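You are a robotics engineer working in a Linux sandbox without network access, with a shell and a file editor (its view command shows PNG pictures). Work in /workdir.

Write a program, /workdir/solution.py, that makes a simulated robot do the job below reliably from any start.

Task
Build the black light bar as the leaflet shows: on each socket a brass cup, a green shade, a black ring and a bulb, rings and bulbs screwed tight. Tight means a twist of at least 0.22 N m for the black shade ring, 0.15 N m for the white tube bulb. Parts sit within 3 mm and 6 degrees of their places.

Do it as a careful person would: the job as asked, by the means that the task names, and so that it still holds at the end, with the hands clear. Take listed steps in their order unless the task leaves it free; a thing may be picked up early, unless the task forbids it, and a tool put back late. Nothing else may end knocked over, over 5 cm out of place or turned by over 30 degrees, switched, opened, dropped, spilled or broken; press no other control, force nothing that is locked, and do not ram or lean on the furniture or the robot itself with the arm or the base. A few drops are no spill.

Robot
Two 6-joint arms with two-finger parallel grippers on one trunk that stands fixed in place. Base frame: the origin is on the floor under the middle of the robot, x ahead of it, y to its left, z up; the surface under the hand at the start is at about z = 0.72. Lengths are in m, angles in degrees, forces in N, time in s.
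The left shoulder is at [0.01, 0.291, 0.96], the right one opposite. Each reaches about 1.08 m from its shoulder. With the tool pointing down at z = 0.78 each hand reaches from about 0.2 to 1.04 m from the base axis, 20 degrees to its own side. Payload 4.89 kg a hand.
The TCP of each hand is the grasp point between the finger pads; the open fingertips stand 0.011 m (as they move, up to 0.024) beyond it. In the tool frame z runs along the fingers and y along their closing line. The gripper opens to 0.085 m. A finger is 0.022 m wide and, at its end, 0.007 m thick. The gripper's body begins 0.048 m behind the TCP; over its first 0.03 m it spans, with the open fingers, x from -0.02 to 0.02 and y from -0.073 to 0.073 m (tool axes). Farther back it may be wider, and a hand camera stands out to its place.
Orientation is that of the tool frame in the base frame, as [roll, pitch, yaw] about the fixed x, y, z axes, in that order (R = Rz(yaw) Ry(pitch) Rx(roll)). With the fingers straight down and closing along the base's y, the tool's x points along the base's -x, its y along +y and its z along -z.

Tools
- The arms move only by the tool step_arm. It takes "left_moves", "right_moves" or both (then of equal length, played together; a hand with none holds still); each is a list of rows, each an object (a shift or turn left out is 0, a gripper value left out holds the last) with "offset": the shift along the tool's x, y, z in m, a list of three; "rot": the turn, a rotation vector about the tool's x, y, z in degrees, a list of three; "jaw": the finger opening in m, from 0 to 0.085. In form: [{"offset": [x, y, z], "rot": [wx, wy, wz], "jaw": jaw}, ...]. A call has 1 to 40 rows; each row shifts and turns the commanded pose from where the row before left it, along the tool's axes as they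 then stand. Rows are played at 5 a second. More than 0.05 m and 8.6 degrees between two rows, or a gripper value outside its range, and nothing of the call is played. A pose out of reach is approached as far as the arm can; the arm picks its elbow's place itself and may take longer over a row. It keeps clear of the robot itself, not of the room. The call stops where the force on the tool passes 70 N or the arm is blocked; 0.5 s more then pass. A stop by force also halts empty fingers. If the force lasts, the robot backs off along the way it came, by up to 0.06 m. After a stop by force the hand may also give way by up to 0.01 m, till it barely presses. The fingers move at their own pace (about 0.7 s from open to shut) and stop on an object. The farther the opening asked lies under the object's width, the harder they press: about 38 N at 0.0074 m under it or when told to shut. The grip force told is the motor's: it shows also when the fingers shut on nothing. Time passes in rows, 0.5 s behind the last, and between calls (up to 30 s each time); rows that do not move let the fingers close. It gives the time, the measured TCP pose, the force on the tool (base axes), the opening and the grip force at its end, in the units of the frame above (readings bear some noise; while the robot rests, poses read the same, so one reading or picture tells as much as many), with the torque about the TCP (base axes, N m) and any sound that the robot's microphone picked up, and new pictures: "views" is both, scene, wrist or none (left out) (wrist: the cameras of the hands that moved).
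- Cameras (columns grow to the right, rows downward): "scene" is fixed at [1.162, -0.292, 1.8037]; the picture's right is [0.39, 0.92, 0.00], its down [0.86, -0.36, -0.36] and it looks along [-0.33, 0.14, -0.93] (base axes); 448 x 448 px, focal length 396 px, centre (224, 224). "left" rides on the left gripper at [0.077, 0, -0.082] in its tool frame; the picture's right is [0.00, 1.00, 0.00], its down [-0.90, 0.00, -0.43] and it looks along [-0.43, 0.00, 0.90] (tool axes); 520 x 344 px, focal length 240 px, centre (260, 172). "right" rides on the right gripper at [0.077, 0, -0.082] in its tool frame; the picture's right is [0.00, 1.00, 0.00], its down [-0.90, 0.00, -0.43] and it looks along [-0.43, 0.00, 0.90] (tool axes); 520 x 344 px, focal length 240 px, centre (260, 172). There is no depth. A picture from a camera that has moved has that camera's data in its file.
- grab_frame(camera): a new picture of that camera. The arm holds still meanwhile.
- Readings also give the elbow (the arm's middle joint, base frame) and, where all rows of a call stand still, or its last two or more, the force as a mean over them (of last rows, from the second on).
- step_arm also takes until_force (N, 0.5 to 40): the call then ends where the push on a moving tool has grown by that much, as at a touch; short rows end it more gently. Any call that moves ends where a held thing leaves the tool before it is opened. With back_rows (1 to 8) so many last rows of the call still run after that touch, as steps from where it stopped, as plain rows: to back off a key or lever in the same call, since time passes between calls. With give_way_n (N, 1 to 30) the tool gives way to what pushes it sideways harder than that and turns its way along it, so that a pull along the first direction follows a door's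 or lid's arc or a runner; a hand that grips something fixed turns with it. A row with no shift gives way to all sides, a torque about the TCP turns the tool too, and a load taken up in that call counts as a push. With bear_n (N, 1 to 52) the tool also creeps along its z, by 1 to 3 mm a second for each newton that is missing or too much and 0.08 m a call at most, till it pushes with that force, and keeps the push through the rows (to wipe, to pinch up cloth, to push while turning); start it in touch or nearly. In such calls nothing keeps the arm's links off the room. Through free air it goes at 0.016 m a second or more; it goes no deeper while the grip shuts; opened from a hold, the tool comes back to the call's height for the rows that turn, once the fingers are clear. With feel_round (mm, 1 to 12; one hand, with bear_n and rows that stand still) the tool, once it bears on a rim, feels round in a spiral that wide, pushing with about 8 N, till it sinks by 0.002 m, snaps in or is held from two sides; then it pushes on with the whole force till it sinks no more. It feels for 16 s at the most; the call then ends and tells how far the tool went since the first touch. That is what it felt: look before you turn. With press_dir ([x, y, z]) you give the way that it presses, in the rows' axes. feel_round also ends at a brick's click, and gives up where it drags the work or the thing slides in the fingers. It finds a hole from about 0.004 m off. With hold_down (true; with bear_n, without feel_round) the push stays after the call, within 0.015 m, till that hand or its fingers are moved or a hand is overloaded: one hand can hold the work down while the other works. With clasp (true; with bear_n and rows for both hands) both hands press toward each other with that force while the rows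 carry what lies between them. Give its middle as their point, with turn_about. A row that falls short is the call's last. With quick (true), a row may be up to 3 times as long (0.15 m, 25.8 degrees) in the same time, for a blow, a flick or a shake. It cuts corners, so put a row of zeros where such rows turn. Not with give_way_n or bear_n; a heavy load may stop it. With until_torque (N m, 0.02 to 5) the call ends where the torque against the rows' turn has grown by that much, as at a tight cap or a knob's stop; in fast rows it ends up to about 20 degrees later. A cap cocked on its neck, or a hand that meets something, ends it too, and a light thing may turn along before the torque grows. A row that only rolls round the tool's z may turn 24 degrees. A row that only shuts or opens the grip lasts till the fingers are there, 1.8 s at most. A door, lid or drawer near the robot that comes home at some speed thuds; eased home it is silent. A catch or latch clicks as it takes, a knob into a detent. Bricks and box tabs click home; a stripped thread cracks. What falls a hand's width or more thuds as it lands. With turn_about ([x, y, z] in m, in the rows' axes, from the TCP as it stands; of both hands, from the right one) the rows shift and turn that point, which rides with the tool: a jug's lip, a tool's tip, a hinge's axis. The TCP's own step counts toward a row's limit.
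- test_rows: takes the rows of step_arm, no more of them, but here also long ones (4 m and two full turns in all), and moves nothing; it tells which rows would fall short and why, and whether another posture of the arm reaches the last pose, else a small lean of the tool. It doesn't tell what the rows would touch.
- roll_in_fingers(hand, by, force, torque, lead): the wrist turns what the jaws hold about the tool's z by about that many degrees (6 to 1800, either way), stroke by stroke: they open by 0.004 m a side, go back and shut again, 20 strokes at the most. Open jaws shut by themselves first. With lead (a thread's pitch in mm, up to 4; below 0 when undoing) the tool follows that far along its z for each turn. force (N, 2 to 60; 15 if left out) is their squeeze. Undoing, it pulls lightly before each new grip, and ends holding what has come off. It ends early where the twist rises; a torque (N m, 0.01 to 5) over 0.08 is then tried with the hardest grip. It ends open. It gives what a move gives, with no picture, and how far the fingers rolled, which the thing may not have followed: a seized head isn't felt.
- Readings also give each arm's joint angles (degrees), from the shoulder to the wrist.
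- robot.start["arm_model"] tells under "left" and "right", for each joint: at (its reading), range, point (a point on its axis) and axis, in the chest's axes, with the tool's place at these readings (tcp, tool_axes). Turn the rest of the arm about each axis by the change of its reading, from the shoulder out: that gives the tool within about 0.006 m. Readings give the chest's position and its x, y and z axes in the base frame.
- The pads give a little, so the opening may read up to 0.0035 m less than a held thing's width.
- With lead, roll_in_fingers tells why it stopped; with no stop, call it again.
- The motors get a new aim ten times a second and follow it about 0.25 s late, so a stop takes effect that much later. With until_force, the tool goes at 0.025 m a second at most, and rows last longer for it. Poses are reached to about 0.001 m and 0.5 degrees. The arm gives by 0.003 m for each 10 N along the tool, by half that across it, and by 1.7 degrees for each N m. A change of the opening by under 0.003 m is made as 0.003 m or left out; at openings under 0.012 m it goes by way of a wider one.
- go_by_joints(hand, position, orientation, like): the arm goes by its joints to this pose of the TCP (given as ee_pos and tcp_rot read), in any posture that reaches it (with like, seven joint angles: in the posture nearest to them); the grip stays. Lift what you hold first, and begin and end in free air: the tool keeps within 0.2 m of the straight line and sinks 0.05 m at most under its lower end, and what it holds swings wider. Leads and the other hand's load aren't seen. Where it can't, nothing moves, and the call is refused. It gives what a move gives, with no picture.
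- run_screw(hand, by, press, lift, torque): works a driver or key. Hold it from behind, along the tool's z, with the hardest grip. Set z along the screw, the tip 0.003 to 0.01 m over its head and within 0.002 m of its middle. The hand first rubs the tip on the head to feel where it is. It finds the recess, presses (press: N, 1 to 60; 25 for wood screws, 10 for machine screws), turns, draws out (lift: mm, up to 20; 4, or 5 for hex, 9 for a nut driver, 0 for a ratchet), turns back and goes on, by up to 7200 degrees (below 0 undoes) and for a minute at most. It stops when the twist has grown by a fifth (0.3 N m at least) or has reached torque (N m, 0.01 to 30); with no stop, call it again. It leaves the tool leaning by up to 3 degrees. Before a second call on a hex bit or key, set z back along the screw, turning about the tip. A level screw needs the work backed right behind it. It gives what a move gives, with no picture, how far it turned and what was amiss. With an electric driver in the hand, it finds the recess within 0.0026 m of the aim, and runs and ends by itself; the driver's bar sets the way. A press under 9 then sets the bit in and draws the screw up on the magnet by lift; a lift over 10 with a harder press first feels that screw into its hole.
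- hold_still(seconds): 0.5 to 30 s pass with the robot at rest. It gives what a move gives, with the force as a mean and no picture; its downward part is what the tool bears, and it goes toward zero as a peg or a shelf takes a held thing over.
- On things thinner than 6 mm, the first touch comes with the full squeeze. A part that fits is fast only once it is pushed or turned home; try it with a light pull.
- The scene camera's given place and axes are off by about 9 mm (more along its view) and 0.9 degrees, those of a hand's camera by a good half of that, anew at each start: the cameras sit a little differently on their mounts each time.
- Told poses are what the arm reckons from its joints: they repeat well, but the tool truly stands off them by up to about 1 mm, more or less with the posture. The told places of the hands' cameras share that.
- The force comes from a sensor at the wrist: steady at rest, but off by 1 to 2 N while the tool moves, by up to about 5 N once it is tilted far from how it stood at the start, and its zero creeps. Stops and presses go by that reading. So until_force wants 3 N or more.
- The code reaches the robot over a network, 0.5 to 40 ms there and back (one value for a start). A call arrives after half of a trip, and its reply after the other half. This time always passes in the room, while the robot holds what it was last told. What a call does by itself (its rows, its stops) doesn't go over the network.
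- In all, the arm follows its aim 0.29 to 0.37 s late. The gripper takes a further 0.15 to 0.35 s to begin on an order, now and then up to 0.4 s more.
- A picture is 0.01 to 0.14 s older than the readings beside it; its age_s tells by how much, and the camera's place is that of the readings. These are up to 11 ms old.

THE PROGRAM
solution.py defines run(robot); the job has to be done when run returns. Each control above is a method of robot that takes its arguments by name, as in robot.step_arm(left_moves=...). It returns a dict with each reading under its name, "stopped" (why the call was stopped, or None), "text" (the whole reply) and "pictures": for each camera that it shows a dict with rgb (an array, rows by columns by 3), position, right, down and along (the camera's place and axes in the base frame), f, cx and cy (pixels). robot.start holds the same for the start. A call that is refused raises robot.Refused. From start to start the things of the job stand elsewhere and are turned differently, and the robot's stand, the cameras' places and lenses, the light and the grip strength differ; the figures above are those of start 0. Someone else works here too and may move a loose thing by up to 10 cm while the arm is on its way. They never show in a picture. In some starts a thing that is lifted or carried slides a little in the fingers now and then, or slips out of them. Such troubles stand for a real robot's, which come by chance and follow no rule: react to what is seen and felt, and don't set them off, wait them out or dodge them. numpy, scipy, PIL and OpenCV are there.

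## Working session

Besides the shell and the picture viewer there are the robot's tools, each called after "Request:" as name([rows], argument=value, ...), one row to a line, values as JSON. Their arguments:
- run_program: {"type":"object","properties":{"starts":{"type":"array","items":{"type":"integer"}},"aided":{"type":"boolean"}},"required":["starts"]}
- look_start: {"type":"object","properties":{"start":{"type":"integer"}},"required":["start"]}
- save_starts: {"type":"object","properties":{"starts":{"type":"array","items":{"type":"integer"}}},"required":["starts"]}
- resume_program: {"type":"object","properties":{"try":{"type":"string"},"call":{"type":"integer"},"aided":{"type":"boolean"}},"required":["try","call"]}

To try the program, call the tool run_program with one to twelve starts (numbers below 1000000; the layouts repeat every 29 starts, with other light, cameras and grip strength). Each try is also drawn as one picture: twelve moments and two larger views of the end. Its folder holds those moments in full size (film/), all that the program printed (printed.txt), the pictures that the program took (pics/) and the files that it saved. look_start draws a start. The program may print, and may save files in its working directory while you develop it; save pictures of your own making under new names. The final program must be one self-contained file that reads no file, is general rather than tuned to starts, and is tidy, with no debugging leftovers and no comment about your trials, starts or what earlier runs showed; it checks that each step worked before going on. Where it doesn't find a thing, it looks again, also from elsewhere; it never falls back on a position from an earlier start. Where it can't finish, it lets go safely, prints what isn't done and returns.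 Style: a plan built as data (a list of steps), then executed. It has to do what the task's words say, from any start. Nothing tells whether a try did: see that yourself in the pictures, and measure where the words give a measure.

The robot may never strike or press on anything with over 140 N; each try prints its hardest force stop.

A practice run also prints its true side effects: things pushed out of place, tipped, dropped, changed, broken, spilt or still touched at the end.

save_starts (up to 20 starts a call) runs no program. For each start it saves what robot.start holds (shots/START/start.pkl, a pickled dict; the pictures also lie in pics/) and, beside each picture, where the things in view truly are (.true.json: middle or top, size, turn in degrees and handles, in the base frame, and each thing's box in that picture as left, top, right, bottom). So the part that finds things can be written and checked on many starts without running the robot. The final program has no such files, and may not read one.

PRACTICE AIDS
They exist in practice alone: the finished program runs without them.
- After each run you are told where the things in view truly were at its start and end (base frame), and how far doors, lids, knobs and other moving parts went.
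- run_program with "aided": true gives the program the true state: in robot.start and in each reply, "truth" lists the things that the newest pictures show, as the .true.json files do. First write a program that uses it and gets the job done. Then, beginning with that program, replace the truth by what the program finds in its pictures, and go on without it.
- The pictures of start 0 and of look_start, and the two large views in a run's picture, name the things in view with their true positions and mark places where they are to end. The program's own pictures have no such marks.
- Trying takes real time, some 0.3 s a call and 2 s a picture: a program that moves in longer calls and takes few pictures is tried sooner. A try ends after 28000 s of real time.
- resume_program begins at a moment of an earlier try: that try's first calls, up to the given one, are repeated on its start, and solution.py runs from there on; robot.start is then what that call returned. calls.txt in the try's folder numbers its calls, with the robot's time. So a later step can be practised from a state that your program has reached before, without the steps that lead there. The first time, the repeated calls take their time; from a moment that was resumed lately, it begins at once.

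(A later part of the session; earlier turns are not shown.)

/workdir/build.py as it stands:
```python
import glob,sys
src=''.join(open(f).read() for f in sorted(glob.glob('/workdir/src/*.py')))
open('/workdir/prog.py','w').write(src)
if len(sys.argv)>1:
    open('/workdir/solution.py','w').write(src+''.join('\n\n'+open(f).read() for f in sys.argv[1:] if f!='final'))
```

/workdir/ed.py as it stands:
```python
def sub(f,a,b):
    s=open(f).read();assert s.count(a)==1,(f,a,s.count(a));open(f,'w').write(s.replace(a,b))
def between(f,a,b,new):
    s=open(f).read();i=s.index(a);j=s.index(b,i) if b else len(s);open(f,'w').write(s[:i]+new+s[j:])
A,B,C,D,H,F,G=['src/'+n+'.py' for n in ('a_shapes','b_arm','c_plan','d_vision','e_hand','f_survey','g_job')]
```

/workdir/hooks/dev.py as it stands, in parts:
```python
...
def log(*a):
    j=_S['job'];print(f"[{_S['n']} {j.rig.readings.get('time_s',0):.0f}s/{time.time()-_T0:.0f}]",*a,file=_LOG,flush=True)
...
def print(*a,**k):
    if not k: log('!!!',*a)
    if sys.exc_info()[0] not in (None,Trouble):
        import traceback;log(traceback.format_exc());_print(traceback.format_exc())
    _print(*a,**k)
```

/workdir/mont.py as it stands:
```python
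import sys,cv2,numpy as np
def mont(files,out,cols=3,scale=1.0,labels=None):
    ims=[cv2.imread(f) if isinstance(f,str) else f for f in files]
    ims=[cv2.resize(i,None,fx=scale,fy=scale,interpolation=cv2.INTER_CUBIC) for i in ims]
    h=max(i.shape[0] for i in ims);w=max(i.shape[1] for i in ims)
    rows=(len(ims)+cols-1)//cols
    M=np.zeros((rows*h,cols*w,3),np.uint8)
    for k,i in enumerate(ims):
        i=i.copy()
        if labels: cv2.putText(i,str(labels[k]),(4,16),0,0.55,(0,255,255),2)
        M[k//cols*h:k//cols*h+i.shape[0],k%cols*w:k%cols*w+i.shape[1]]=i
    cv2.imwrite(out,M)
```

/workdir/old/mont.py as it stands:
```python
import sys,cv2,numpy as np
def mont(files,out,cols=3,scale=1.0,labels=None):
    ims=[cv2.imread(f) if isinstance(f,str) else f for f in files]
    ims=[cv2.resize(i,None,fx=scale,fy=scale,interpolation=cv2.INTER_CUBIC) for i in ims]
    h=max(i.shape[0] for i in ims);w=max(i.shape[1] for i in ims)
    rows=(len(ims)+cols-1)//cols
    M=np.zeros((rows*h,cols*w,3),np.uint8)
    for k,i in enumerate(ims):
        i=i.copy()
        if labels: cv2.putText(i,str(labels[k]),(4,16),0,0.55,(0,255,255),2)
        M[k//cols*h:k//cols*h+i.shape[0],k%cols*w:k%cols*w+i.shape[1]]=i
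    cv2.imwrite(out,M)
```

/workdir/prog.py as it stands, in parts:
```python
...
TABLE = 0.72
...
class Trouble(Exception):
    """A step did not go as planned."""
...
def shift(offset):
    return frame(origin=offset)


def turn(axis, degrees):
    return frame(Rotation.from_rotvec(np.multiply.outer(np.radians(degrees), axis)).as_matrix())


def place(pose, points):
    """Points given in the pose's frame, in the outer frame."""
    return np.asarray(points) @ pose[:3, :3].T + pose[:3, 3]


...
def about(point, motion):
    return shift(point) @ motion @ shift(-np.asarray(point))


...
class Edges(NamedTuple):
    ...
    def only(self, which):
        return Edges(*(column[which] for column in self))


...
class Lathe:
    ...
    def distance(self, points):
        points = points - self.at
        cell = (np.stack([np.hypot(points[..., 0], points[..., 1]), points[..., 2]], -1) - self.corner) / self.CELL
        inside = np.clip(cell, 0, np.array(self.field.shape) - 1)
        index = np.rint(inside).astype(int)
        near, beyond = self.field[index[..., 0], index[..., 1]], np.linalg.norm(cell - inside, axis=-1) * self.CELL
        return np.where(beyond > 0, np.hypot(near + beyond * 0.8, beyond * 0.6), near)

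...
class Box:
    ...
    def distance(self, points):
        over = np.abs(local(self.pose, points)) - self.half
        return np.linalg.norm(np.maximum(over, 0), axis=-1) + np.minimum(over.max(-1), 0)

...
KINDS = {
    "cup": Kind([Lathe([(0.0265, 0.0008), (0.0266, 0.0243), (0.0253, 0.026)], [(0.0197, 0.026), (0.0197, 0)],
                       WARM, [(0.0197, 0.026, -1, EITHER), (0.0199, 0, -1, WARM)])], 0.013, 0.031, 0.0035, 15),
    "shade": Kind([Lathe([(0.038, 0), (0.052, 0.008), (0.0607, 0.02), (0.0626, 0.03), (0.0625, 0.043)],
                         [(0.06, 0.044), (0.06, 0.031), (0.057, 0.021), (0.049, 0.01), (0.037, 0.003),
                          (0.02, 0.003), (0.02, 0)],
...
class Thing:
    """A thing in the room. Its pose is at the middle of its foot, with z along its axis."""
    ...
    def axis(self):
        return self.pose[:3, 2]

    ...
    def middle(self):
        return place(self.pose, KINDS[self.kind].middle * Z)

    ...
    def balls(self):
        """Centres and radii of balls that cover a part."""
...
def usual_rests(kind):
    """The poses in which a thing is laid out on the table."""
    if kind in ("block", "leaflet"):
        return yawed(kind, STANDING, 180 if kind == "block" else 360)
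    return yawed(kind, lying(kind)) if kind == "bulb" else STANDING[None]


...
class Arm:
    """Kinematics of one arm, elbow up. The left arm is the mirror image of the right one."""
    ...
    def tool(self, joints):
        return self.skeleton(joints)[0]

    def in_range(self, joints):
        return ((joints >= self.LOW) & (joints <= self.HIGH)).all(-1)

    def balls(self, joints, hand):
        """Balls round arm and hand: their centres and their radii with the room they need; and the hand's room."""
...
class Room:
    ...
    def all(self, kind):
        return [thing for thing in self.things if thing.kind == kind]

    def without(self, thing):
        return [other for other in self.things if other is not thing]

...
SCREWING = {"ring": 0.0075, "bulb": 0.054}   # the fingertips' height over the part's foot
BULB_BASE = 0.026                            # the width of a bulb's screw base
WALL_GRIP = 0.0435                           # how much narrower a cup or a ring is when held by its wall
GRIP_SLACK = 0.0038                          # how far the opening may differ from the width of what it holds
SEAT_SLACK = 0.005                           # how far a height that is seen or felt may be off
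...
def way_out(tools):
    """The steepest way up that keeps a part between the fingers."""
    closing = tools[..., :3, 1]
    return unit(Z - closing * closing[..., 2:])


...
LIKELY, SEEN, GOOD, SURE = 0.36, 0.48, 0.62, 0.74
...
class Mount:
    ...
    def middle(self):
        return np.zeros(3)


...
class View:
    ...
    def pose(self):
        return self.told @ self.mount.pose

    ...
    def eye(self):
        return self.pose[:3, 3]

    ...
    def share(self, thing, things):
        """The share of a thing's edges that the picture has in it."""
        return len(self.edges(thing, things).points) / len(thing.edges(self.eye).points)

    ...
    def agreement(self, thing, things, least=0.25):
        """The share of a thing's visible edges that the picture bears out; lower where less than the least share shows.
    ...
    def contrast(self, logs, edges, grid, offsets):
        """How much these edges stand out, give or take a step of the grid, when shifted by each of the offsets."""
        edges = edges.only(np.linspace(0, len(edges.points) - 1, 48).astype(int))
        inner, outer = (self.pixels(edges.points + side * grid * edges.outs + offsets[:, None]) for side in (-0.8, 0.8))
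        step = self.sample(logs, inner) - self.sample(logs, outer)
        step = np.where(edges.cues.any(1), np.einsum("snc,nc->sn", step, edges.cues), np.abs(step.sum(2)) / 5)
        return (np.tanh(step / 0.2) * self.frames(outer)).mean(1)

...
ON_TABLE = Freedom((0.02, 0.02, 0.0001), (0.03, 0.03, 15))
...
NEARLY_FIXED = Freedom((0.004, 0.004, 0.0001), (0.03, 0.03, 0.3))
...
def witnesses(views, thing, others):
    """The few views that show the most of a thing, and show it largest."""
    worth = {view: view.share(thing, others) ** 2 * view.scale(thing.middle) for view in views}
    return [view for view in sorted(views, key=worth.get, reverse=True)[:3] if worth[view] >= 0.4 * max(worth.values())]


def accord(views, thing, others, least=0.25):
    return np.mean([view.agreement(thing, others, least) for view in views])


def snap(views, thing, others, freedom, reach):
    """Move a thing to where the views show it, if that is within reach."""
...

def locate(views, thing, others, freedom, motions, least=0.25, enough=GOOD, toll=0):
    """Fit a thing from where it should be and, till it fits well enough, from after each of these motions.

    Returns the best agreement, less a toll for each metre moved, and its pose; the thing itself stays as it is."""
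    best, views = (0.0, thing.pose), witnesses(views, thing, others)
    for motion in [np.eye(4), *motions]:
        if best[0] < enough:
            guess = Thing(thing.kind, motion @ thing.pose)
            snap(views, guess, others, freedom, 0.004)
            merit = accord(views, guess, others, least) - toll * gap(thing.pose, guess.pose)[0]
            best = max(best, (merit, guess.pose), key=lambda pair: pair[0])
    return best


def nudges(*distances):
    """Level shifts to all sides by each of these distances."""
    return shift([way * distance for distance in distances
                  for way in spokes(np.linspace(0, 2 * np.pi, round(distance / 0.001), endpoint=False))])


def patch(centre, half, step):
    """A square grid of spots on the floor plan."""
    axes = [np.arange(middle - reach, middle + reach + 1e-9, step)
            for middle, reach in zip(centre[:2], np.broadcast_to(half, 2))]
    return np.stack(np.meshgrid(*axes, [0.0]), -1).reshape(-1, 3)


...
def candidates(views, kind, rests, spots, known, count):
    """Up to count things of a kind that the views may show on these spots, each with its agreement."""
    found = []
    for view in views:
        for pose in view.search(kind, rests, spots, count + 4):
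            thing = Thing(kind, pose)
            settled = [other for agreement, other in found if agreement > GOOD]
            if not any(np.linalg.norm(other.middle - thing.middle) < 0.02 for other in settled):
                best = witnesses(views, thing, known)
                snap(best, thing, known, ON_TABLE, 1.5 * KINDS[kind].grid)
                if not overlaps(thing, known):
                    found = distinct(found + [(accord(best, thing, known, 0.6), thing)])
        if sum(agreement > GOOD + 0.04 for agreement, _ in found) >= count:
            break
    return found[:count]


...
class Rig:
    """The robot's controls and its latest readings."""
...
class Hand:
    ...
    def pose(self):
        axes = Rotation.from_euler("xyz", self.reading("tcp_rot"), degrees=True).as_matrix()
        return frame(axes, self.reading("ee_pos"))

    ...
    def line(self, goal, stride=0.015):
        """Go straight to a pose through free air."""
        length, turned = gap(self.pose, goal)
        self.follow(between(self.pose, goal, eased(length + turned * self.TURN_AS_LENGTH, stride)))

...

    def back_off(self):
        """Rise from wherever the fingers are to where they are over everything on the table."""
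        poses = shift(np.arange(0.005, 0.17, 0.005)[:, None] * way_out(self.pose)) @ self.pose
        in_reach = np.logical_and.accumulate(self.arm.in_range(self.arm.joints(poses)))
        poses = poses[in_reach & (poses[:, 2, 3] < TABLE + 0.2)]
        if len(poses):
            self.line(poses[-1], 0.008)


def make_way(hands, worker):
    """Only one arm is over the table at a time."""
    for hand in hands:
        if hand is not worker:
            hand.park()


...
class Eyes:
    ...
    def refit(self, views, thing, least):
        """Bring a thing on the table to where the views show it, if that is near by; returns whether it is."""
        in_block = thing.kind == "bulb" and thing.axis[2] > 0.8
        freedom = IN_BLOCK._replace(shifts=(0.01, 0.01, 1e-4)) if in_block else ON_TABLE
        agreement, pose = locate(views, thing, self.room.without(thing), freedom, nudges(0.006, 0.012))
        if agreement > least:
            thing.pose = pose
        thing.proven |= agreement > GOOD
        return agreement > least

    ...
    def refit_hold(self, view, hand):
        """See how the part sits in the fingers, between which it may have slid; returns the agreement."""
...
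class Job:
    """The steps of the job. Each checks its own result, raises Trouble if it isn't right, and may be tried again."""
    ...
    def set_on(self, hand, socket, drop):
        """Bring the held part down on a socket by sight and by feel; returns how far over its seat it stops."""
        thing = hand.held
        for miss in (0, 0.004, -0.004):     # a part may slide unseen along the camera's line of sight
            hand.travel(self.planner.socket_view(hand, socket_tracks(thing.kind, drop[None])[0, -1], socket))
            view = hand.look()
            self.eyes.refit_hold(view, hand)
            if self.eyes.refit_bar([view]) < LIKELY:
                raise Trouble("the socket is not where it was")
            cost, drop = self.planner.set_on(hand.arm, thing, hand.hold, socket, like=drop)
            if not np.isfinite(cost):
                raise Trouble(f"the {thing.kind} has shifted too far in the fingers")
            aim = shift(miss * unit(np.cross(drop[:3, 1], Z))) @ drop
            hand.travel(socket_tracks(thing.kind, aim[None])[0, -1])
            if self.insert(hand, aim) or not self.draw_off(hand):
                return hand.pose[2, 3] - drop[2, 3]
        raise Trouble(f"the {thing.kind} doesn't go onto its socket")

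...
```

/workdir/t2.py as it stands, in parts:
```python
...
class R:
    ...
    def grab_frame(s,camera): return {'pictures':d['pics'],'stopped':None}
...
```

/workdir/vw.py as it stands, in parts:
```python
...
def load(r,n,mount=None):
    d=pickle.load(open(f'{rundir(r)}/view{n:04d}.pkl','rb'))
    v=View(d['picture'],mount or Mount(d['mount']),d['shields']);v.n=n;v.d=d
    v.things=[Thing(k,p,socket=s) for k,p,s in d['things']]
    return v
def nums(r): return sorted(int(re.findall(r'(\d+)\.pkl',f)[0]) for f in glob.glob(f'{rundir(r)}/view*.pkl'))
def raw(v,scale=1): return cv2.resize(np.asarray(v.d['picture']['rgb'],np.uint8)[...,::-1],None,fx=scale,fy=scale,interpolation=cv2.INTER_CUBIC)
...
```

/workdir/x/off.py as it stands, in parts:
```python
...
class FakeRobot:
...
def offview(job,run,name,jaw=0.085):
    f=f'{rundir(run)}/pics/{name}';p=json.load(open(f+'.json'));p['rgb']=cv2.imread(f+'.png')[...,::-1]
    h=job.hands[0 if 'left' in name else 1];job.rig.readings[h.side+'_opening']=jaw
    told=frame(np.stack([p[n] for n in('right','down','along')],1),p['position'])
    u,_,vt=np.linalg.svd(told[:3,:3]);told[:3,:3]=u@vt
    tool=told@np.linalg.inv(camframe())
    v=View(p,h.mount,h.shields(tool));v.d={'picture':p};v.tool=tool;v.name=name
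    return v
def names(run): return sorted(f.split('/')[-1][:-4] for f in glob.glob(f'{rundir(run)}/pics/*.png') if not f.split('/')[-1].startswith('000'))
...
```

View /workdir/v/a.png

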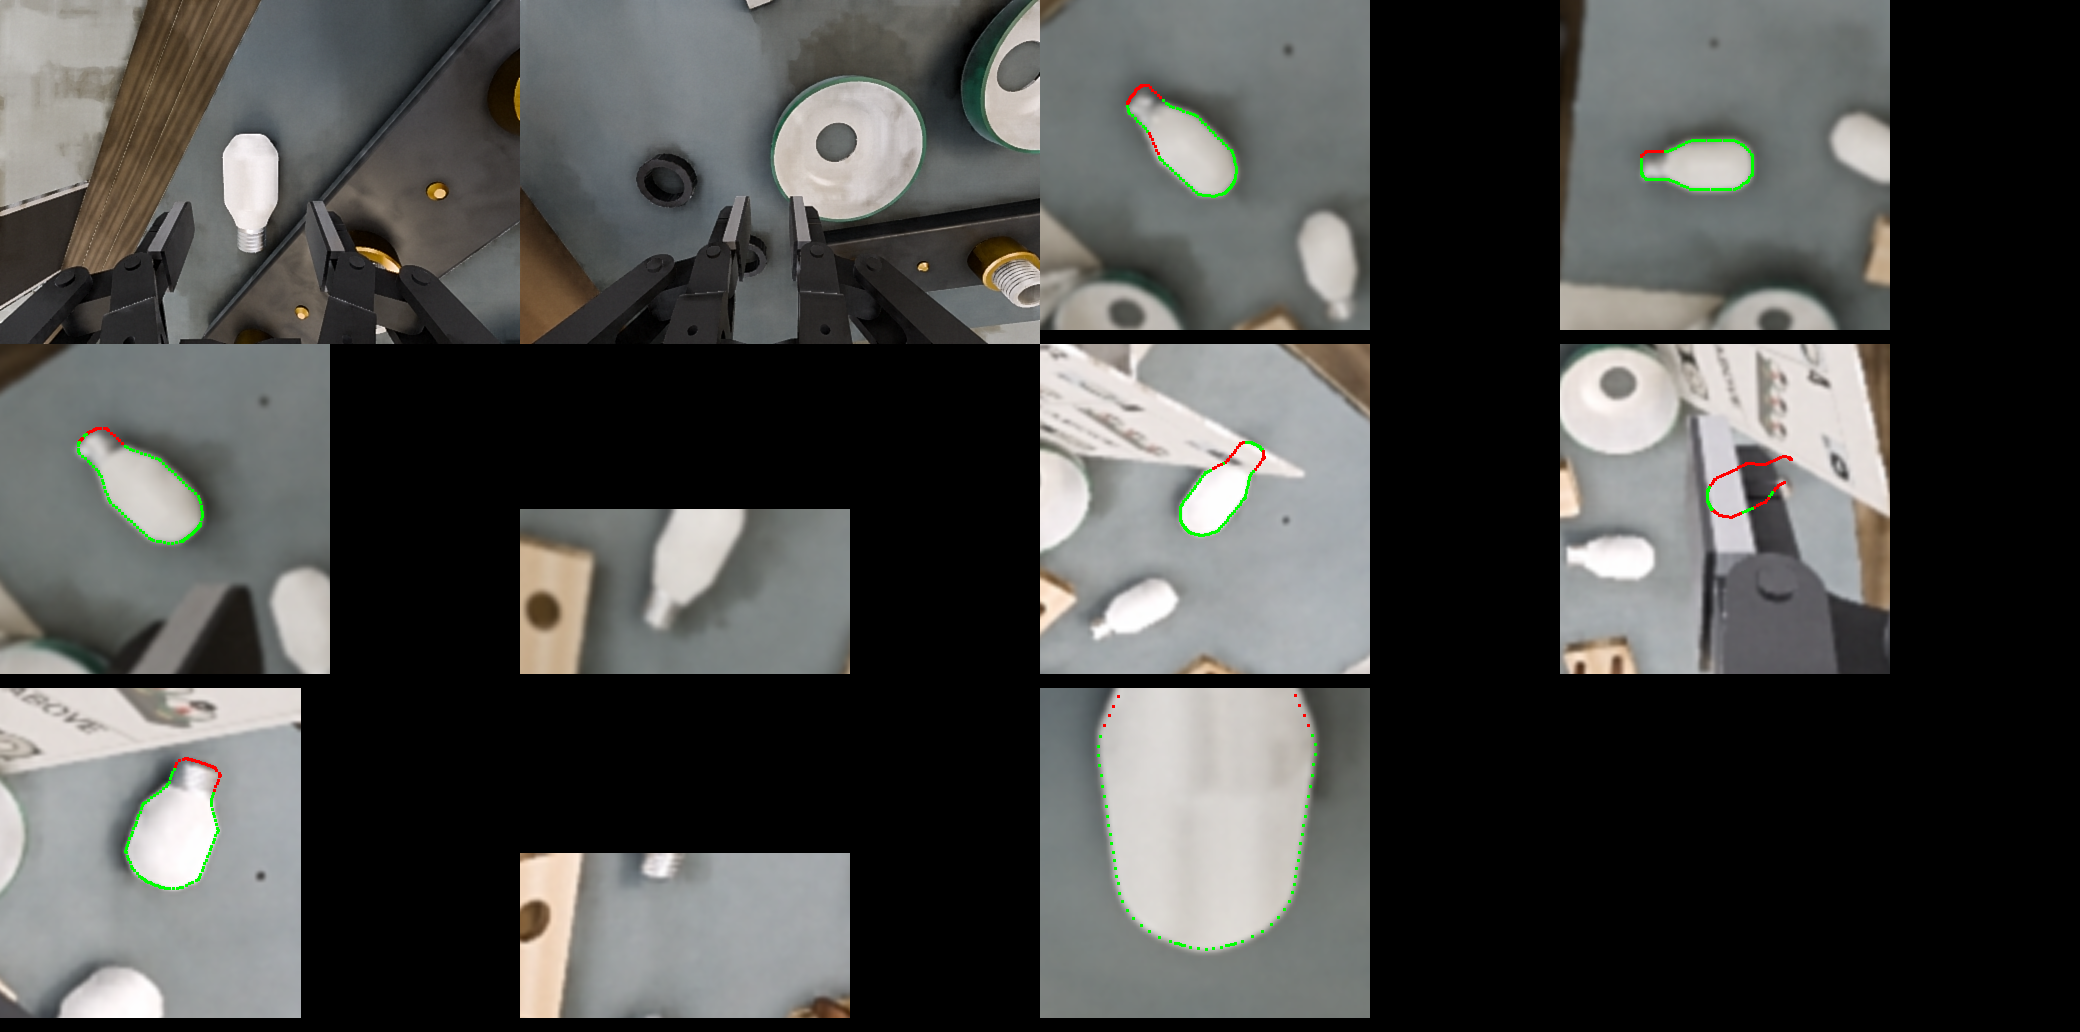

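```bash
cd /workdir; cat > x/f3.py <<'EOF'
from off import *
job=Job(FakeRobot());m,T=pickle.load(open('x/s1066.pkl','rb'))
for h,p in zip(job.hands,m): h.mount.pose=p
things=[Thing(k,p) for k,p in T];L=[t for t in things if t.kind=='leaflet'][0]
for n in names('49_1066'):
    if int(n[:3])<345: continue
    v=offview(job,'49_1066',n,.06)
    s=v.share(L,[])
    print(n,np.round(v.tool[:3,3],3),f'{s:.2f}', f'{v.agreement(L,[]):.2f}' if s>.3 else '')
EOF
OMP_NUM_THREADS=1 python3 x/f3.py
```

```text
348_left [0.45  0.301 1.301] 1.00 0.31
350_left [0.55  0.299 1.3  ] 0.91 0.26
352_left [0.65  0.399 1.18 ] 0.04 
354_left [0.649 0.15  1.3  ] 0.15 
357_right [ 0.451 -0.3    1.3  ] 0.73 0.05
359_right [ 0.55  -0.299  1.301] 1.00 0.15
362_right [ 0.651 -0.4    1.18 ] 0.67 0.15
364_right [ 0.651 -0.149  1.3  ] 0.00 
367_right [ 0.89  -0.096  0.94 ] 0.00 
370_left [ 0.882 -0.029  0.939] 0.23 
374_right [ 0.89  -0.361  0.945] 0.00 
376_right [ 0.906 -0.355  0.945] 0.21 
378_right [ 0.844 -0.306  0.91 ] 0.00 
380_right [ 0.846 -0.121  0.91 ] 0.00 
382_right [ 0.644 -0.305  0.91 ] 0.39 0.25
384_right [ 0.647 -0.121  0.911] 0.37 0.00
386_right [ 0.846 -0.489  0.91 ] 0.00 
389_left [0.845 0.11  0.91 ] 0.00 
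393_right [ 0.647 -0.489  0.911] 0.24 
395_right [0.656 0.065 0.912] 0.11 
397_right [ 0.587 -0.266  0.889] 0.25 
400_left [ 0.589 -0.066  0.889] 0.27 
403_right [ 0.446 -0.521  0.91 ] 0.11 
406_left [0.843 0.294 0.91 ] 0.00 
408_left [0.447 0.111 0.911] 0.06 
410_left [0.645 0.294 0.91 ] 0.00 
412_left [0.445 0.295 0.91 ] 0.04 
417_right [0.662 0.401 0.893] 0.00 
419_right [0.519 0.399 0.89 ] 0.00 
426_left [0.451 0.301 1.301] 1.00 0.31
428_left [0.55  0.299 1.3  ] 0.91 0.27
430_left [0.651 0.399 1.18 ] 0.08 
432_left [0.649 0.15  1.299] 0.00 
436_right [ 0.451 -0.301  1.301] 0.83 0.12
438_right [ 0.55  -0.299  1.301] 1.00 0.14
440_right [ 0.65  -0.399  1.181] 0.66 0.17
442_right [ 0.652 -0.149  1.3  ] 0.00 
445_right [ 0.889 -0.096  0.937] 0.00 
448_left [ 0.885 -0.028  0.941] 0.22 
452_right [ 0.89  -0.361  0.946] 0.00 
454_right [ 0.906 -0.356  0.946] 0.21 
456_right [ 0.844 -0.305  0.909] 0.00 
458_right [ 0.847 -0.121  0.91 ] 0.00 
460_right [ 0.644 -0.305  0.909] 0.39 0.25
462_right [ 0.647 -0.121  0.911] 0.37 0.00
464_right [ 0.847 -0.489  0.908] 0.00 
467_left [0.846 0.111 0.911] 0.00 
470_right [ 0.645 -0.489  0.909] 0.24 
473_left [0.646 0.11  0.91 ] 0.25 
477_right [ 0.588 -0.344  0.89 ] 0.31 0.14
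480_left [ 0.585 -0.067  0.889] 0.27 
483_right [ 0.445 -0.521  0.91 ] 0.12 
486_left [0.844 0.293 0.912] 0.00 
488_left [0.447 0.112 0.909] 0.06 
490_left [0.645 0.295 0.911] 0.00 
492_left [0.445 0.295 0.911] 0.05 
496_right [0.655 0.404 0.893] 0.00 
498_right [0.52  0.398 0.89 ] 0.00 
507_left [0.45 0.3  1.3 ] 1.00 0.32
509_left [0.55  0.3   1.301] 0.65 0.34
511_left [0.65  0.399 1.18 ] 0.39 0.10
513_left [0.65 0.15 1.3 ] 0.00 
516_right [ 0.45  -0.299  1.301] 0.94 0.20
518_right [ 0.55  -0.299  1.301] 0.89 0.14
520_right [ 0.652 -0.399  1.18 ] 0.88 0.12
522_right [ 0.65  -0.149  1.3  ] 0.08 
527_right [ 0.484 -0.41   0.834] 0.02 
534_left [0.451 0.3   1.3  ] 1.00 0.20
536_left [0.549 0.299 1.301] 0.91 0.11
538_left [0.651 0.399 1.18 ] 0.04 
540_left [0.65  0.15  1.302] 0.15 
543_right [ 0.45  -0.3    1.302] 0.73 0.11
545_right [ 0.55 -0.3   1.3 ] 1.00 0.14
547_right [ 0.652 -0.399  1.181] 0.67 0.16
549_right [ 0.652 -0.149  1.299] 0.00 
552_right [ 0.888 -0.095  0.936] 0.00 
556_left [ 0.885 -0.028  0.94 ] 0.22 
559_right [ 0.89  -0.362  0.944] 0.00 
561_right [ 0.907 -0.356  0.944] 0.21 
563_right [ 0.854 -0.305  0.91 ] 0.00 
565_right [ 0.853 -0.121  0.909] 0.00 
567_right [ 0.653 -0.306  0.91 ] 0.39 0.23
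569_right [ 0.654 -0.122  0.911] 0.37 0.11
571_right [ 0.854 -0.49   0.91 ] 0.00 
574_left [0.853 0.111 0.911] 0.00 
577_right [ 0.655 -0.488  0.91 ] 0.23 
579_right [0.662 0.064 0.907] 0.11 
581_right [ 0.598 -0.268  0.889] 0.25 
583_right [ 0.595 -0.145  0.89 ] 0.26 
587_right [ 0.455 -0.523  0.91 ] 0.10 
590_left [0.455 0.11  0.91 ] 0.06 
592_left [0.851 0.295 0.912] 0.00 
594_left [0.651 0.294 0.91 ] 0.00 
596_left [0.451 0.294 0.91 ] 0.04 
601_right [0.664 0.402 0.89 ] 0.00 
603_right [0.525 0.397 0.891] 0.00 
610_left [0.449 0.299 1.301] 1.00 0.17
612_left [0.55  0.299 1.301] 0.91 0.12
614_left [0.651 0.4   1.18 ] 0.07 
616_left [0.65 0.15 1.3 ] 0.00 
619_right [ 0.45  -0.299  1.3  ] 0.83 0.10
621_right [ 0.55  -0.3    1.301] 1.00 0.12
624_right [ 0.65  -0.399  1.181] 0.66 0.11
626_right [ 0.652 -0.149  1.3  ] 0.00 
629_right [ 0.889 -0.096  0.938] 0.00 
632_left [ 0.881 -0.031  0.936] 0.23 
635_right [ 0.891 -0.36   0.947] 0.00 
637_right [ 0.906 -0.356  0.946] 0.21 
639_right [ 0.853 -0.305  0.91 ] 0.00 
641_right [ 0.853 -0.121  0.91 ] 0.00 
643_right [ 0.653 -0.307  0.909] 0.39 0.23
645_right [ 0.655 -0.122  0.911] 0.37 0.13
647_right [ 0.855 -0.489  0.91 ] 0.00 
651_left [0.853 0.111 0.909] 0.00 
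654_right [ 0.655 -0.491  0.911] 0.23 
656_right [0.661 0.063 0.91 ] 0.11 
658_right [ 0.597 -0.267  0.889] 0.25 
661_left [ 0.595 -0.067  0.889] 0.29 
664_right [ 0.455 -0.523  0.91 ] 0.10 
667_left [0.454 0.11  0.911] 0.06 
669_left [0.851 0.293 0.912] 0.00 
671_left [0.651 0.295 0.91 ] 0.00 
673_left [0.452 0.293 0.911] 0.04 
678_right [0.666 0.401 0.889] 0.00 
680_right [0.526 0.397 0.891] 0.00 
688_left [0.451 0.3   1.3  ] 1.00 0.16
690_left [0.55  0.299 1.301] 0.65 0.15
692_left [0.651 0.4   1.18 ] 0.39 0.03
694_left [0.651 0.15  1.3  ] 0.00 
697_right [ 0.449 -0.299  1.302] 0.94 0.11
699_right [ 0.55  -0.299  1.301] 0.90 0.16
701_right [ 0.652 -0.399  1.18 ] 0.88 0.11
703_right [ 0.649 -0.15   1.3  ] 0.12 
706_right [ 0.89  -0.097  0.938] 0.00 
709_left [ 0.882 -0.029  0.94 ] 0.22 
712_right [ 0.889 -0.36   0.945] 0.00 
715_right [ 0.907 -0.356  0.944] 0.21 
717_right [ 0.853 -0.305  0.91 ] 0.00 
719_right [ 0.854 -0.121  0.911] 0.00 
721_right [ 0.651 -0.305  0.909] 0.39 0.22
723_right [ 0.655 -0.122  0.91 ] 0.37 0.13
725_right [ 0.854 -0.49   0.91 ] 0.00 
728_left [0.853 0.113 0.91 ] 0.00 
731_right [ 0.654 -0.489  0.909] 0.23 
734_left [0.655 0.11  0.913] 0.25 
737_right [ 0.596 -0.268  0.89 ] 0.26 
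740_left [ 0.594 -0.068  0.891] 0.29 
743_right [ 0.454 -0.521  0.91 ] 0.11 
746_left [0.455 0.111 0.908] 0.06 
748_left [0.851 0.293 0.912] 0.00 
750_left [0.651 0.294 0.91 ] 0.00 
752_left [0.45  0.294 0.91 ] 0.04 
758_right [0.668 0.4   0.888] 0.00 
760_right [0.525 0.397 0.891] 0.00 
```

```bash
cd /workdir; cat > x/f3.py <<'EOF'
from off import *
job=Job(FakeRobot());m,T=pickle.load(open('x/s1066.pkl','rb'))
for h,p in zip(job.hands,m): h.mount.pose=p
things=[Thing(k,p) for k,p in T];L=[t for t in things if t.kind=='leaflet'][0]
N=names('49_1066')
for s in ['008','165','348','426','507','534','610','688']:
    i=[n[:3] for n in N].index(s);V=[offview(job,'49_1066',n,.085) for n in N[i:i+8]]
    a,t=candidates(V,'leaflet',usual_rests('leaflet'),patch(L.middle,.1,.016),[],1)[0]
    print(s,round(a,2),t.middle,np.degrees(np.arctan2(*t.pose[1::-1,0])))
S=['498_right','516_right','527_right','543_right']
mont([raw(offview(job,'49_1066',n)) for n in S],'v/a.png',2,labels=S)
EOF
OMP_NUM_THREADS=1 python3 x/f3.py
```

```text
008 0.82 [ 0.5217 -0.2159  0.8531] 91.38761207952712
165 0.78 [ 0.5025 -0.2226  0.8531] 96.37902203907055
348 0.78 [ 0.5031 -0.2225  0.8531] 96.39022511103556
426 0.81 [ 0.5026 -0.2229  0.8531] 96.23401612953433
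507 0.81 [ 0.5027 -0.2226  0.8531] 96.27548907993689
534 0.79 [ 0.5172 -0.2228  0.8531] 100.09848044912525
610 0.76 [ 0.5181 -0.2223  0.853 ] 100.22628080966032
688 0.84 [ 0.5175 -0.2225  0.853 ] 100.0646354751246
```

View /workdir/v/a.png

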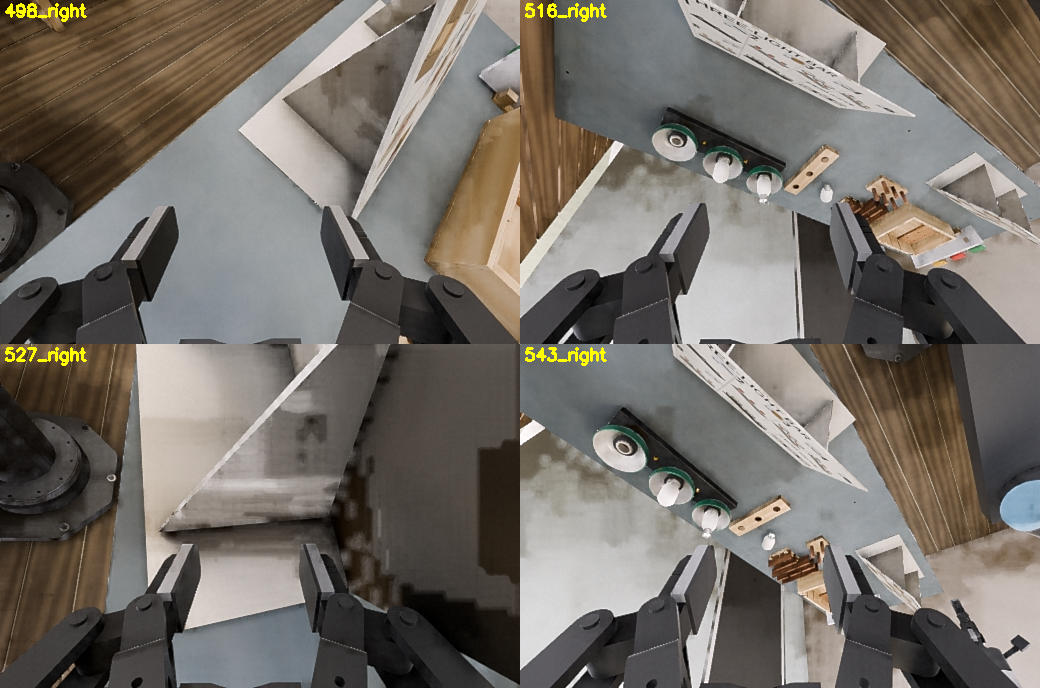

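```bash
cd /workdir; cat > x/f4.py <<'EOF'
from off import *
job=Job(FakeRobot());m,T=pickle.load(open('x/s1066.pkl','rb'))
for h,p in zip(job.hands,m): h.mount.pose=p
L0=Thing('leaflet',shift((.5217,-.2159,TABLE))@turn(Z,91.39));L1=Thing('leaflet',shift((.5025,-.2226,TABLE))@turn(Z,96.38))
ims=[];lab=[]
for n in names('49_1066'):
    if int(n[:3])>165: continue
    v=offview(job,'49_1066',n,.06);s=v.share(L0,[])
    r=[locate([v],L,[],NEARLY_FIXED,[],0.02)[0] for L in(L0,L1)]
    print(n,np.round(v.tool[:3,3],3),np.round(v.tool[:3,2],2),f'{s:.2f}',np.round(r,2))
EOF
OMP_NUM_THREADS=1 python3 x/f4.py
```

```text
008_left [0.45 0.3  1.3 ] [ 0.24 -0.24 -0.94] 1.00 [0.72 0.32]
010_left [0.55  0.299 1.301] [ 0. -0. -1.] 0.91 [0.79 0.22]
013_left [0.651 0.399 1.18 ] [-0.24  0.24 -0.94] 0.08 [0.83 0.06]
016_left [0.648 0.15  1.301] [ 0.34  0.   -0.94] 0.00 [0. 0.]
020_right [ 0.45  -0.299  1.301] [ 0.24  0.24 -0.94] 0.82 [0.82 0.21]
023_right [ 0.55  -0.299  1.301] [ 0.  0. -1.] 1.00 [0.88 0.23]
025_right [ 0.651 -0.399  1.18 ] [-0.25 -0.24 -0.94] 0.66 [0.89 0.24]
028_right [ 0.65  -0.15   1.301] [ 0.34  0.   -0.94] 0.00 [0. 0.]
034_left [ 0.82  -0.29   0.983] [ 0.6  -0.34 -0.73] 0.00 [0. 0.]
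037_left [ 0.792 -0.201  0.984] [ 0.69  0.07 -0.72] 0.01 [0. 0.]
039_left [ 0.869 -0.044  0.891] [ 0.32 -0.11 -0.94] 0.04 [0.2  0.04]
043_left [0.841 0.01  0.993] [ 0.   -0.34 -0.94] 0.00 [0. 0.]
045_left [ 0.869 -0.13   0.929] [ 0.14 -0.68 -0.72] 0.13 [0.99 0.46]
048_left [ 0.85  -0.17   0.874] [ 0.51 -0.47 -0.72] 0.00 [0. 0.]
053_right [ 0.855 -0.029  0.879] [ 0.52 -0.38 -0.77] 0.00 [0. 0.]
055_right [ 0.899 -0.42   1.008] [-0.   -0.01 -1.  ] 0.26 [0.76 0.28]
058_right [ 0.809 -0.039  0.993] [ 0.2  -0.28 -0.94] 0.00 [0. 0.]
060_right [ 0.881 -0.391  0.892] [ 0.11  0.32 -0.94] 0.00 [0. 0.]
063_right [ 0.814 -0.175  0.993] [ 0.32  0.11 -0.94] 0.20 [1.   0.64]
065_right [ 0.852 -0.252  0.875] [ 0.51  0.47 -0.72] 0.00 [0. 0.]
068_right [ 0.897 -0.148  0.942] [ 0.21 -0.27 -0.94] 0.17 [0.82 0.39]
072_right [ 0.634 -0.495  0.831] [-0.12  0.03 -0.99] 0.20 [0.91 0.49]
080_right [ 0.901 -0.422  0.876] [-0.12  0.01 -0.99] 0.00 [0. 0.]
087_right [ 0.904 -0.36   0.837] [-0.13  0.   -0.99] 0.00 [0. 0.]
090_right [ 0.979 -0.495  0.833] [ 0.24 -0.04 -0.97] 0.00 [0. 0.]
098_right [ 0.929 -0.211  0.847] [ 0.23  0.03 -0.97] 0.00 [0. 0.]
105_right [ 0.898 -0.211  0.836] [ 0.24  0.03 -0.97] 0.00 [0. 0.]
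108_right [ 1.005 -0.389  0.833] [ 0.31  0.18 -0.94] 0.00 [0. 0.]
115_right [ 0.919 -0.039  0.847] [ 0.35  0.07 -0.93] 0.00 [0. 0.]
123_right [ 0.897 -0.061  0.838] [ 0.36  0.08 -0.93] 0.00 [0. 0.]
127_right [ 0.981 -0.227  0.832] [ 0.34  0.04 -0.94] 0.00 [0. 0.]
142_right [ 0.735 -0.423  0.86 ] [-0. -0. -1.] 0.03 [0.66 0.7 ]
149_right [ 0.9   -0.18   0.872] [ 0.  0. -1.] 0.00 [0. 0.]
156_right [ 0.901 -0.27   0.861] [ 0.    0.01 -1.  ] 0.00 [0. 0.]
159_right [ 0.726 -0.082  0.859] [-0.01  0.01 -1.  ] 0.11 [0.15 0.  ]
165_left [0.45 0.3  1.3 ] [ 0.29 -0.18 -0.94] 1.00 [0.34 0.76]
```

```bash
cd /workdir; cat > x/f5.py <<'EOF'
from off import *
import os
res=[]
for d in sorted(glob.glob('runs/04[245]_start*'))[int(sys.argv[1])::2]:
    r=os.path.basename(d).replace('_start','_');ns=nums(r)
    if not ns: continue
    for n in ns:
        v=load(r,n)
        if n<70: continue
        held=[h[3] for h in v.d['hands'] if h[4] is not None and h[3] is not None]
        for i,b in enumerate(v.things):
            if b.kind!='bulb' or abs(b.axis[2])>.2 or b.middle[2]>TABLE+.03 or i in held: continue
            others=[t for t in v.things if t is not b];s=v.share(b,others)
            dist=np.linalg.norm(v.eye-b.middle)
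            if s<.5 or dist>.75 or (dist>.25 and v.eye[2]<1.2): continue
            a,p=locate([v],b,others,ON_TABLE,nudges(.006))
            if a<.3: continue
            g=Thing('bulb',p);f=Thing('bulb',about(place(p,.066*Z),turn(Z,180))@p);snap([v],f,others,ON_TABLE,.004)
            res.append((r,n,dist,s,a,v.agreement(f,others),v.agreement(g,others,1),v.agreement(f,others,1)))
pickle.dump(res,open(f'x/flip{sys.argv[1]}.pkl','wb'))
EOF
for i in 0 1; do OMP_NUM_THREADS=1 python3 x/f5.py $i & done; wait; python3 - <<'EOF'
import pickle,numpy as np
R=pickle.load(open('/workdir/x/flip0.pkl','rb'))+pickle.load(open('/workdir/x/flip1.pkl','rb'))
for name,sel in(('close',[r for r in R if r[2]<.25]),('far',[r for r in R if r[2]>=.25])):
    A=np.array([r[2:] for r in sel]);print(name,len(A))
    print(' true',np.percentile(A[:,2],[0,5,50,95]).round(2),'flip',np.percentile(A[:,3],[5,50,95,100]).round(2))
    print(' d share',np.percentile(A[:,2]-A[:,3],[0,1,5,50]).round(2),'d abs',np.percentile(A[:,4]-A[:,5],[0,1,5,50]).round(2))
    for r in sorted(sel,key=lambda r:r[6]-r[7])[:8]: print('  ',r[:2],np.round(r[2:],2))
EOF
```

```text
close 176
 true [0.64 0.68 0.81 0.94] flip [0.36 0.43 0.59 0.69]
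 d share [0.13 0.14 0.22 0.36] d abs [0.09 0.17 0.21 0.36]
   ('042_1019', 262) [0.25 0.53 0.72 0.59 0.36 0.28]
   ('044_1035', 250) [0.24 0.68 0.78 0.49 0.54 0.37]
   ('045_1050', 140) [0.2  0.7  0.9  0.5  0.63 0.46]
   ('045_1050', 269) [0.18 0.73 0.95 0.52 0.67 0.5 ]
   ('045_1050', 134) [0.24 0.52 0.89 0.51 0.46 0.28]
   ('045_1042', 121) [0.23 0.68 0.95 0.48 0.64 0.45]
   ('045_1050', 212) [0.25 0.62 0.92 0.54 0.57 0.37]
   ('044_1027', 160) [0.2  0.51 0.88 0.37 0.44 0.24]
far 166
 true [0.65 0.7  0.8  0.91] flip [0.45 0.55 0.7  0.78]
 d share [-0.13 -0.07  0.07  0.24] d abs [-0.02  0.03  0.11  0.24]
   ('042_1015', 208) [0.66 1.   0.68 0.7  0.68 0.7 ]
   ('044_1037', 144) [0.63 0.79 0.68 0.74 0.5  0.48]
   ('044_1033', 216) [0.6  0.62 0.65 0.78 0.41 0.38]
   ('045_1046', 85) [0.55 1.   0.72 0.68 0.72 0.68]
   ('044_1037', 149) [0.66 0.6  0.7  0.78 0.42 0.38]
   ('044_1037', 153) [0.72 0.98 0.73 0.78 0.56 0.5 ]
   ('044_1037', 147) [0.69 0.72 0.71 0.74 0.5  0.44]
   ('044_1029', 131) [0.67 1.   0.72 0.62 0.72 0.62]
```

```bash
cd /workdir; for k in cup shade ring bulb; do echo $k $(grep -h "hold $k" runs/04[245]_*/log.txt runs/039_*/log.txt | wc -l); grep -h "hold $k" runs/04[245]_*/log.txt runs/039_*/log.txt | awk '{print $5}' | sort -n | head -12 | tr '\n' ' '; echo; done; OMP_NUM_THREADS=1 python3 vw.py 44_1029 259 265
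```

```text
cup 142
0.73 0.81 0.81 0.81 0.83 0.84 0.85 0.86 0.86 0.86 0.87 0.87 
shade 141
0.56 0.59 0.60 0.61 0.62 0.62 0.62 0.63 0.63 0.63 0.63 0.64 
ring 140
0.77 0.79 0.80 0.82 0.83 0.83 0.84 0.84 0.84 0.84 0.84 0.85 
bulb 188
0.30 0.54 0.54 0.55 0.56 0.56 0.57 0.59 0.59 0.61 0.61 0.61 
```

View /workdir/v/a.png

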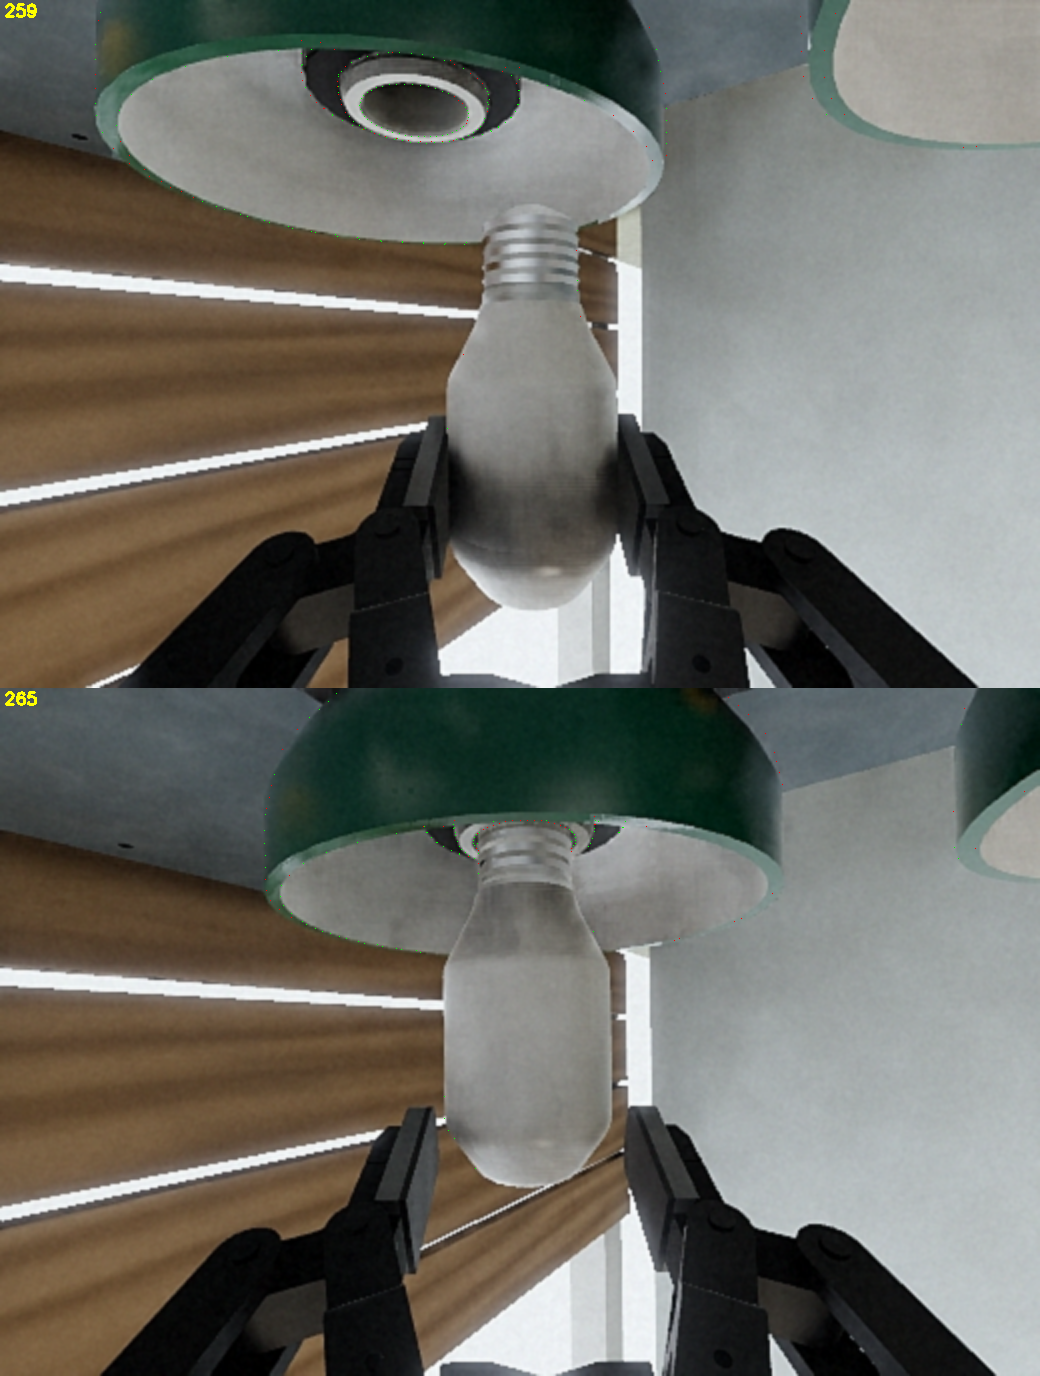

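```bash
cd /workdir
python3 - <<'EOF'
from ed import *
sub(D,'''def locate(views, thing''','''def tell_ends(views, thing, others):
    """The glass of a lying bulb is much alike at both ends, so turn the bulb end for end if that fits better."""
    if thing.kind == "bulb" and thing.axis[2] < 0.8:
        turned = Thing(thing.kind, about(place(thing.pose, BULB_GLASS * Z), turn(Z, 180)) @ thing.pose)
        snap(views, turned, others, ON_TABLE, 0.004)
        if accord(views, turned, others, 1) > accord(views, thing, others, 1) + 0.04:
            thing.pose = turned.pose


def locate(views, thing''')
sub(D,'''                snap(best, thing, known, ON_TABLE, 1.5 * KINDS[kind].grid)
''','''                snap(best, thing, known, ON_TABLE, 1.5 * KINDS[kind].grid)
                tell_ends(best, thing, known)
''')
sub(D,'''        edges = edges.only(np.linspace(0, len(edges.points) - 1, 48).astype(int))
''','''        if not len(edges.points):
            return np.zeros(len(offsets))
        edges = edges.only(np.linspace(0, len(edges.points) - 1, 48).astype(int))
''')
sub(C,'''BULB_BASE = 0.026                            # the width of a bulb's screw base
''','''BULB_BASE = 0.026                            # the width of a bulb's screw base
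BULB_GLASS = 0.066                           # the middle of its glass, over its foot
''')
sub(F,'''        agreement, pose = locate(views, thing, self.room.without(thing), freedom, nudges(0.006, 0.012))
        if agreement > least:
            thing.pose = pose
''','''        others = self.room.without(thing)
        agreement, pose = locate(views, thing, others, freedom, nudges(0.006, 0.012))
        if agreement > least:
            thing.pose = pose
            tell_ends(witnesses(views, thing, others), thing, others)
''')
sub(G,'''            self.eyes.refit_hold(view, hand)
            if self.eyes.refit_bar''','''            if self.eyes.refit_hold(view, hand) < LIKELY:
                self.room.hitches.append(drop)
                raise Trouble(f"the {thing.kind} isn't seen in the fingers as it was taken")
            if self.eyes.refit_bar''')
between(H,'''    def back_off(self):''','''

def make_way''','''    def back_off(self):
        """Rise from wherever the fingers are to where they are over the parts, but not into the leaning leaflet."""
        poses = shift(np.arange(0.005, 0.17, 0.005)[:, None] * way_out(self.pose)) @ self.pose
        joints = self.arm.joints(poses)
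        free = self.arm.in_range(joints) & (poses[:, 2, 3] < TABLE + 0.2)
        centres, radii, _ = self.arm.balls(joints, self.balls())
        for leaflet in self.room.all("leaflet"):
            room = (leaflet.distance(centres) - radii).min(-1)
            free &= room >= min(room[0], 0)
        poses = poses[np.logical_and.accumulate(free)]
        if len(poses):
            self.line(poses[-1], 0.008)
''')
EOF
cat > hooks/watch.py <<'EOF'
# dev: watch the leaflet's truth after every call (aided only)
_wcall=Rig.call;_W={}
def wcall(self,control,**kw):
    r=_wcall(self,control,**kw)
    if 55<_S['n']<170 and control=='step_arm' and 'views' not in kw:
        g=self.robot.grab_frame(camera='scene')
        for x in g.get('truth',[]):
            if x['name'] in('leaflet','white tube bulb'):
                c=[k for k in _W if k[0]==x['name'] and np.linalg.norm(np.subtract(k[1],x['centre']))<.002]
                if not c:
                    _W[(x['name'],tuple(x['centre']))]=1
                    j=_S['job'];log('  WATCH',x['name'],x['centre'],x['yaw'],x['tilt'],[(h.side,h.pose[:3,3],h.joints.round()) for h in j.hands if np.abs(h.joints-Arm.PARKED).max()>3])
    return r
Rig.call=wcall
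EOF
python3 build.py hooks/dev.py hooks/watch.py
```

```text
(no output)
```

Request:
run_program(starts=[1066], aided=true)

```text
start 1066: the program ran to its end; ended at 1611 s after 441 calls; force stops 0; side effects: none; picture: runs/050_start1066/film.png
truly, at the start (base frame, m): brass socket cup middle [0.633, -0.495, 0.733], turned -80.0 degrees; green enamel shade middle [0.745, -0.364, 0.742], turned 103.0 degrees; brass socket cup middle [1.007, -0.388, 0.733], turned -93.0 degrees; green enamel shade middle [0.708, -0.202, 0.742], turned 91.0 degrees; brass socket cup middle [0.979, -0.494, 0.733], turned -27.0 degrees; green enamel shade middle [0.707, -0.023, 0.742], turned -90.0 degrees; black shade ring middle [0.751, -0.537, 0.728], turned 0.0 degrees; white tube bulb middle [0.877, 0.215, 0.742], turned 120.0 degrees; black shade ring middle [0.864, -0.486, 0.728], turned -4.0 degrees; white tube bulb middle [0.687, 0.188, 0.742], turned -113.0 degrees; black shade ring middle [1.005, -0.656, 0.728], turned -117.0 degrees; white tube bulb middle [0.999, -0.197, 0.742], turned 28.0 degrees; leaflet middle [0.524, -0.215, 0.853], turned 91.0 degrees; bulb block middle [0.83, 0.09, 0.732], turned 90.0 degrees
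truly, at the end (base frame, m): green enamel shade middle [0.897, -0.06, 0.793], turned 97.0 degrees; green enamel shade middle [0.895, -0.359, 0.793], turned 68.0 degrees; brass socket cup middle [0.896, -0.361, 0.758], turned -20.0 degrees; green enamel shade middle [0.896, -0.21, 0.793], turned -106.0 degrees; black shade ring middle [0.896, -0.21, 0.782], turned 21.0 degrees; white tube bulb middle [0.896, -0.36, 0.824], turned 152.0 degrees; black shade ring middle [0.896, -0.36, 0.782], turned -14.0 degrees; white tube bulb middle [0.896, -0.21, 0.824], turned 112.0 degrees; black shade ring middle [0.897, -0.06, 0.782], turned -77.0 degrees; white tube bulb middle [0.897, -0.06, 0.824], turned 170.0 degrees; leaflet middle [0.524, -0.215, 0.853], turned 91.0 degrees; leaflet middle [0.541, 0.73, 0.853], turned 90.0 degrees
Trouble with 'put on the first cup': the cup slipped out of the right hand.
The light bar is built.
```

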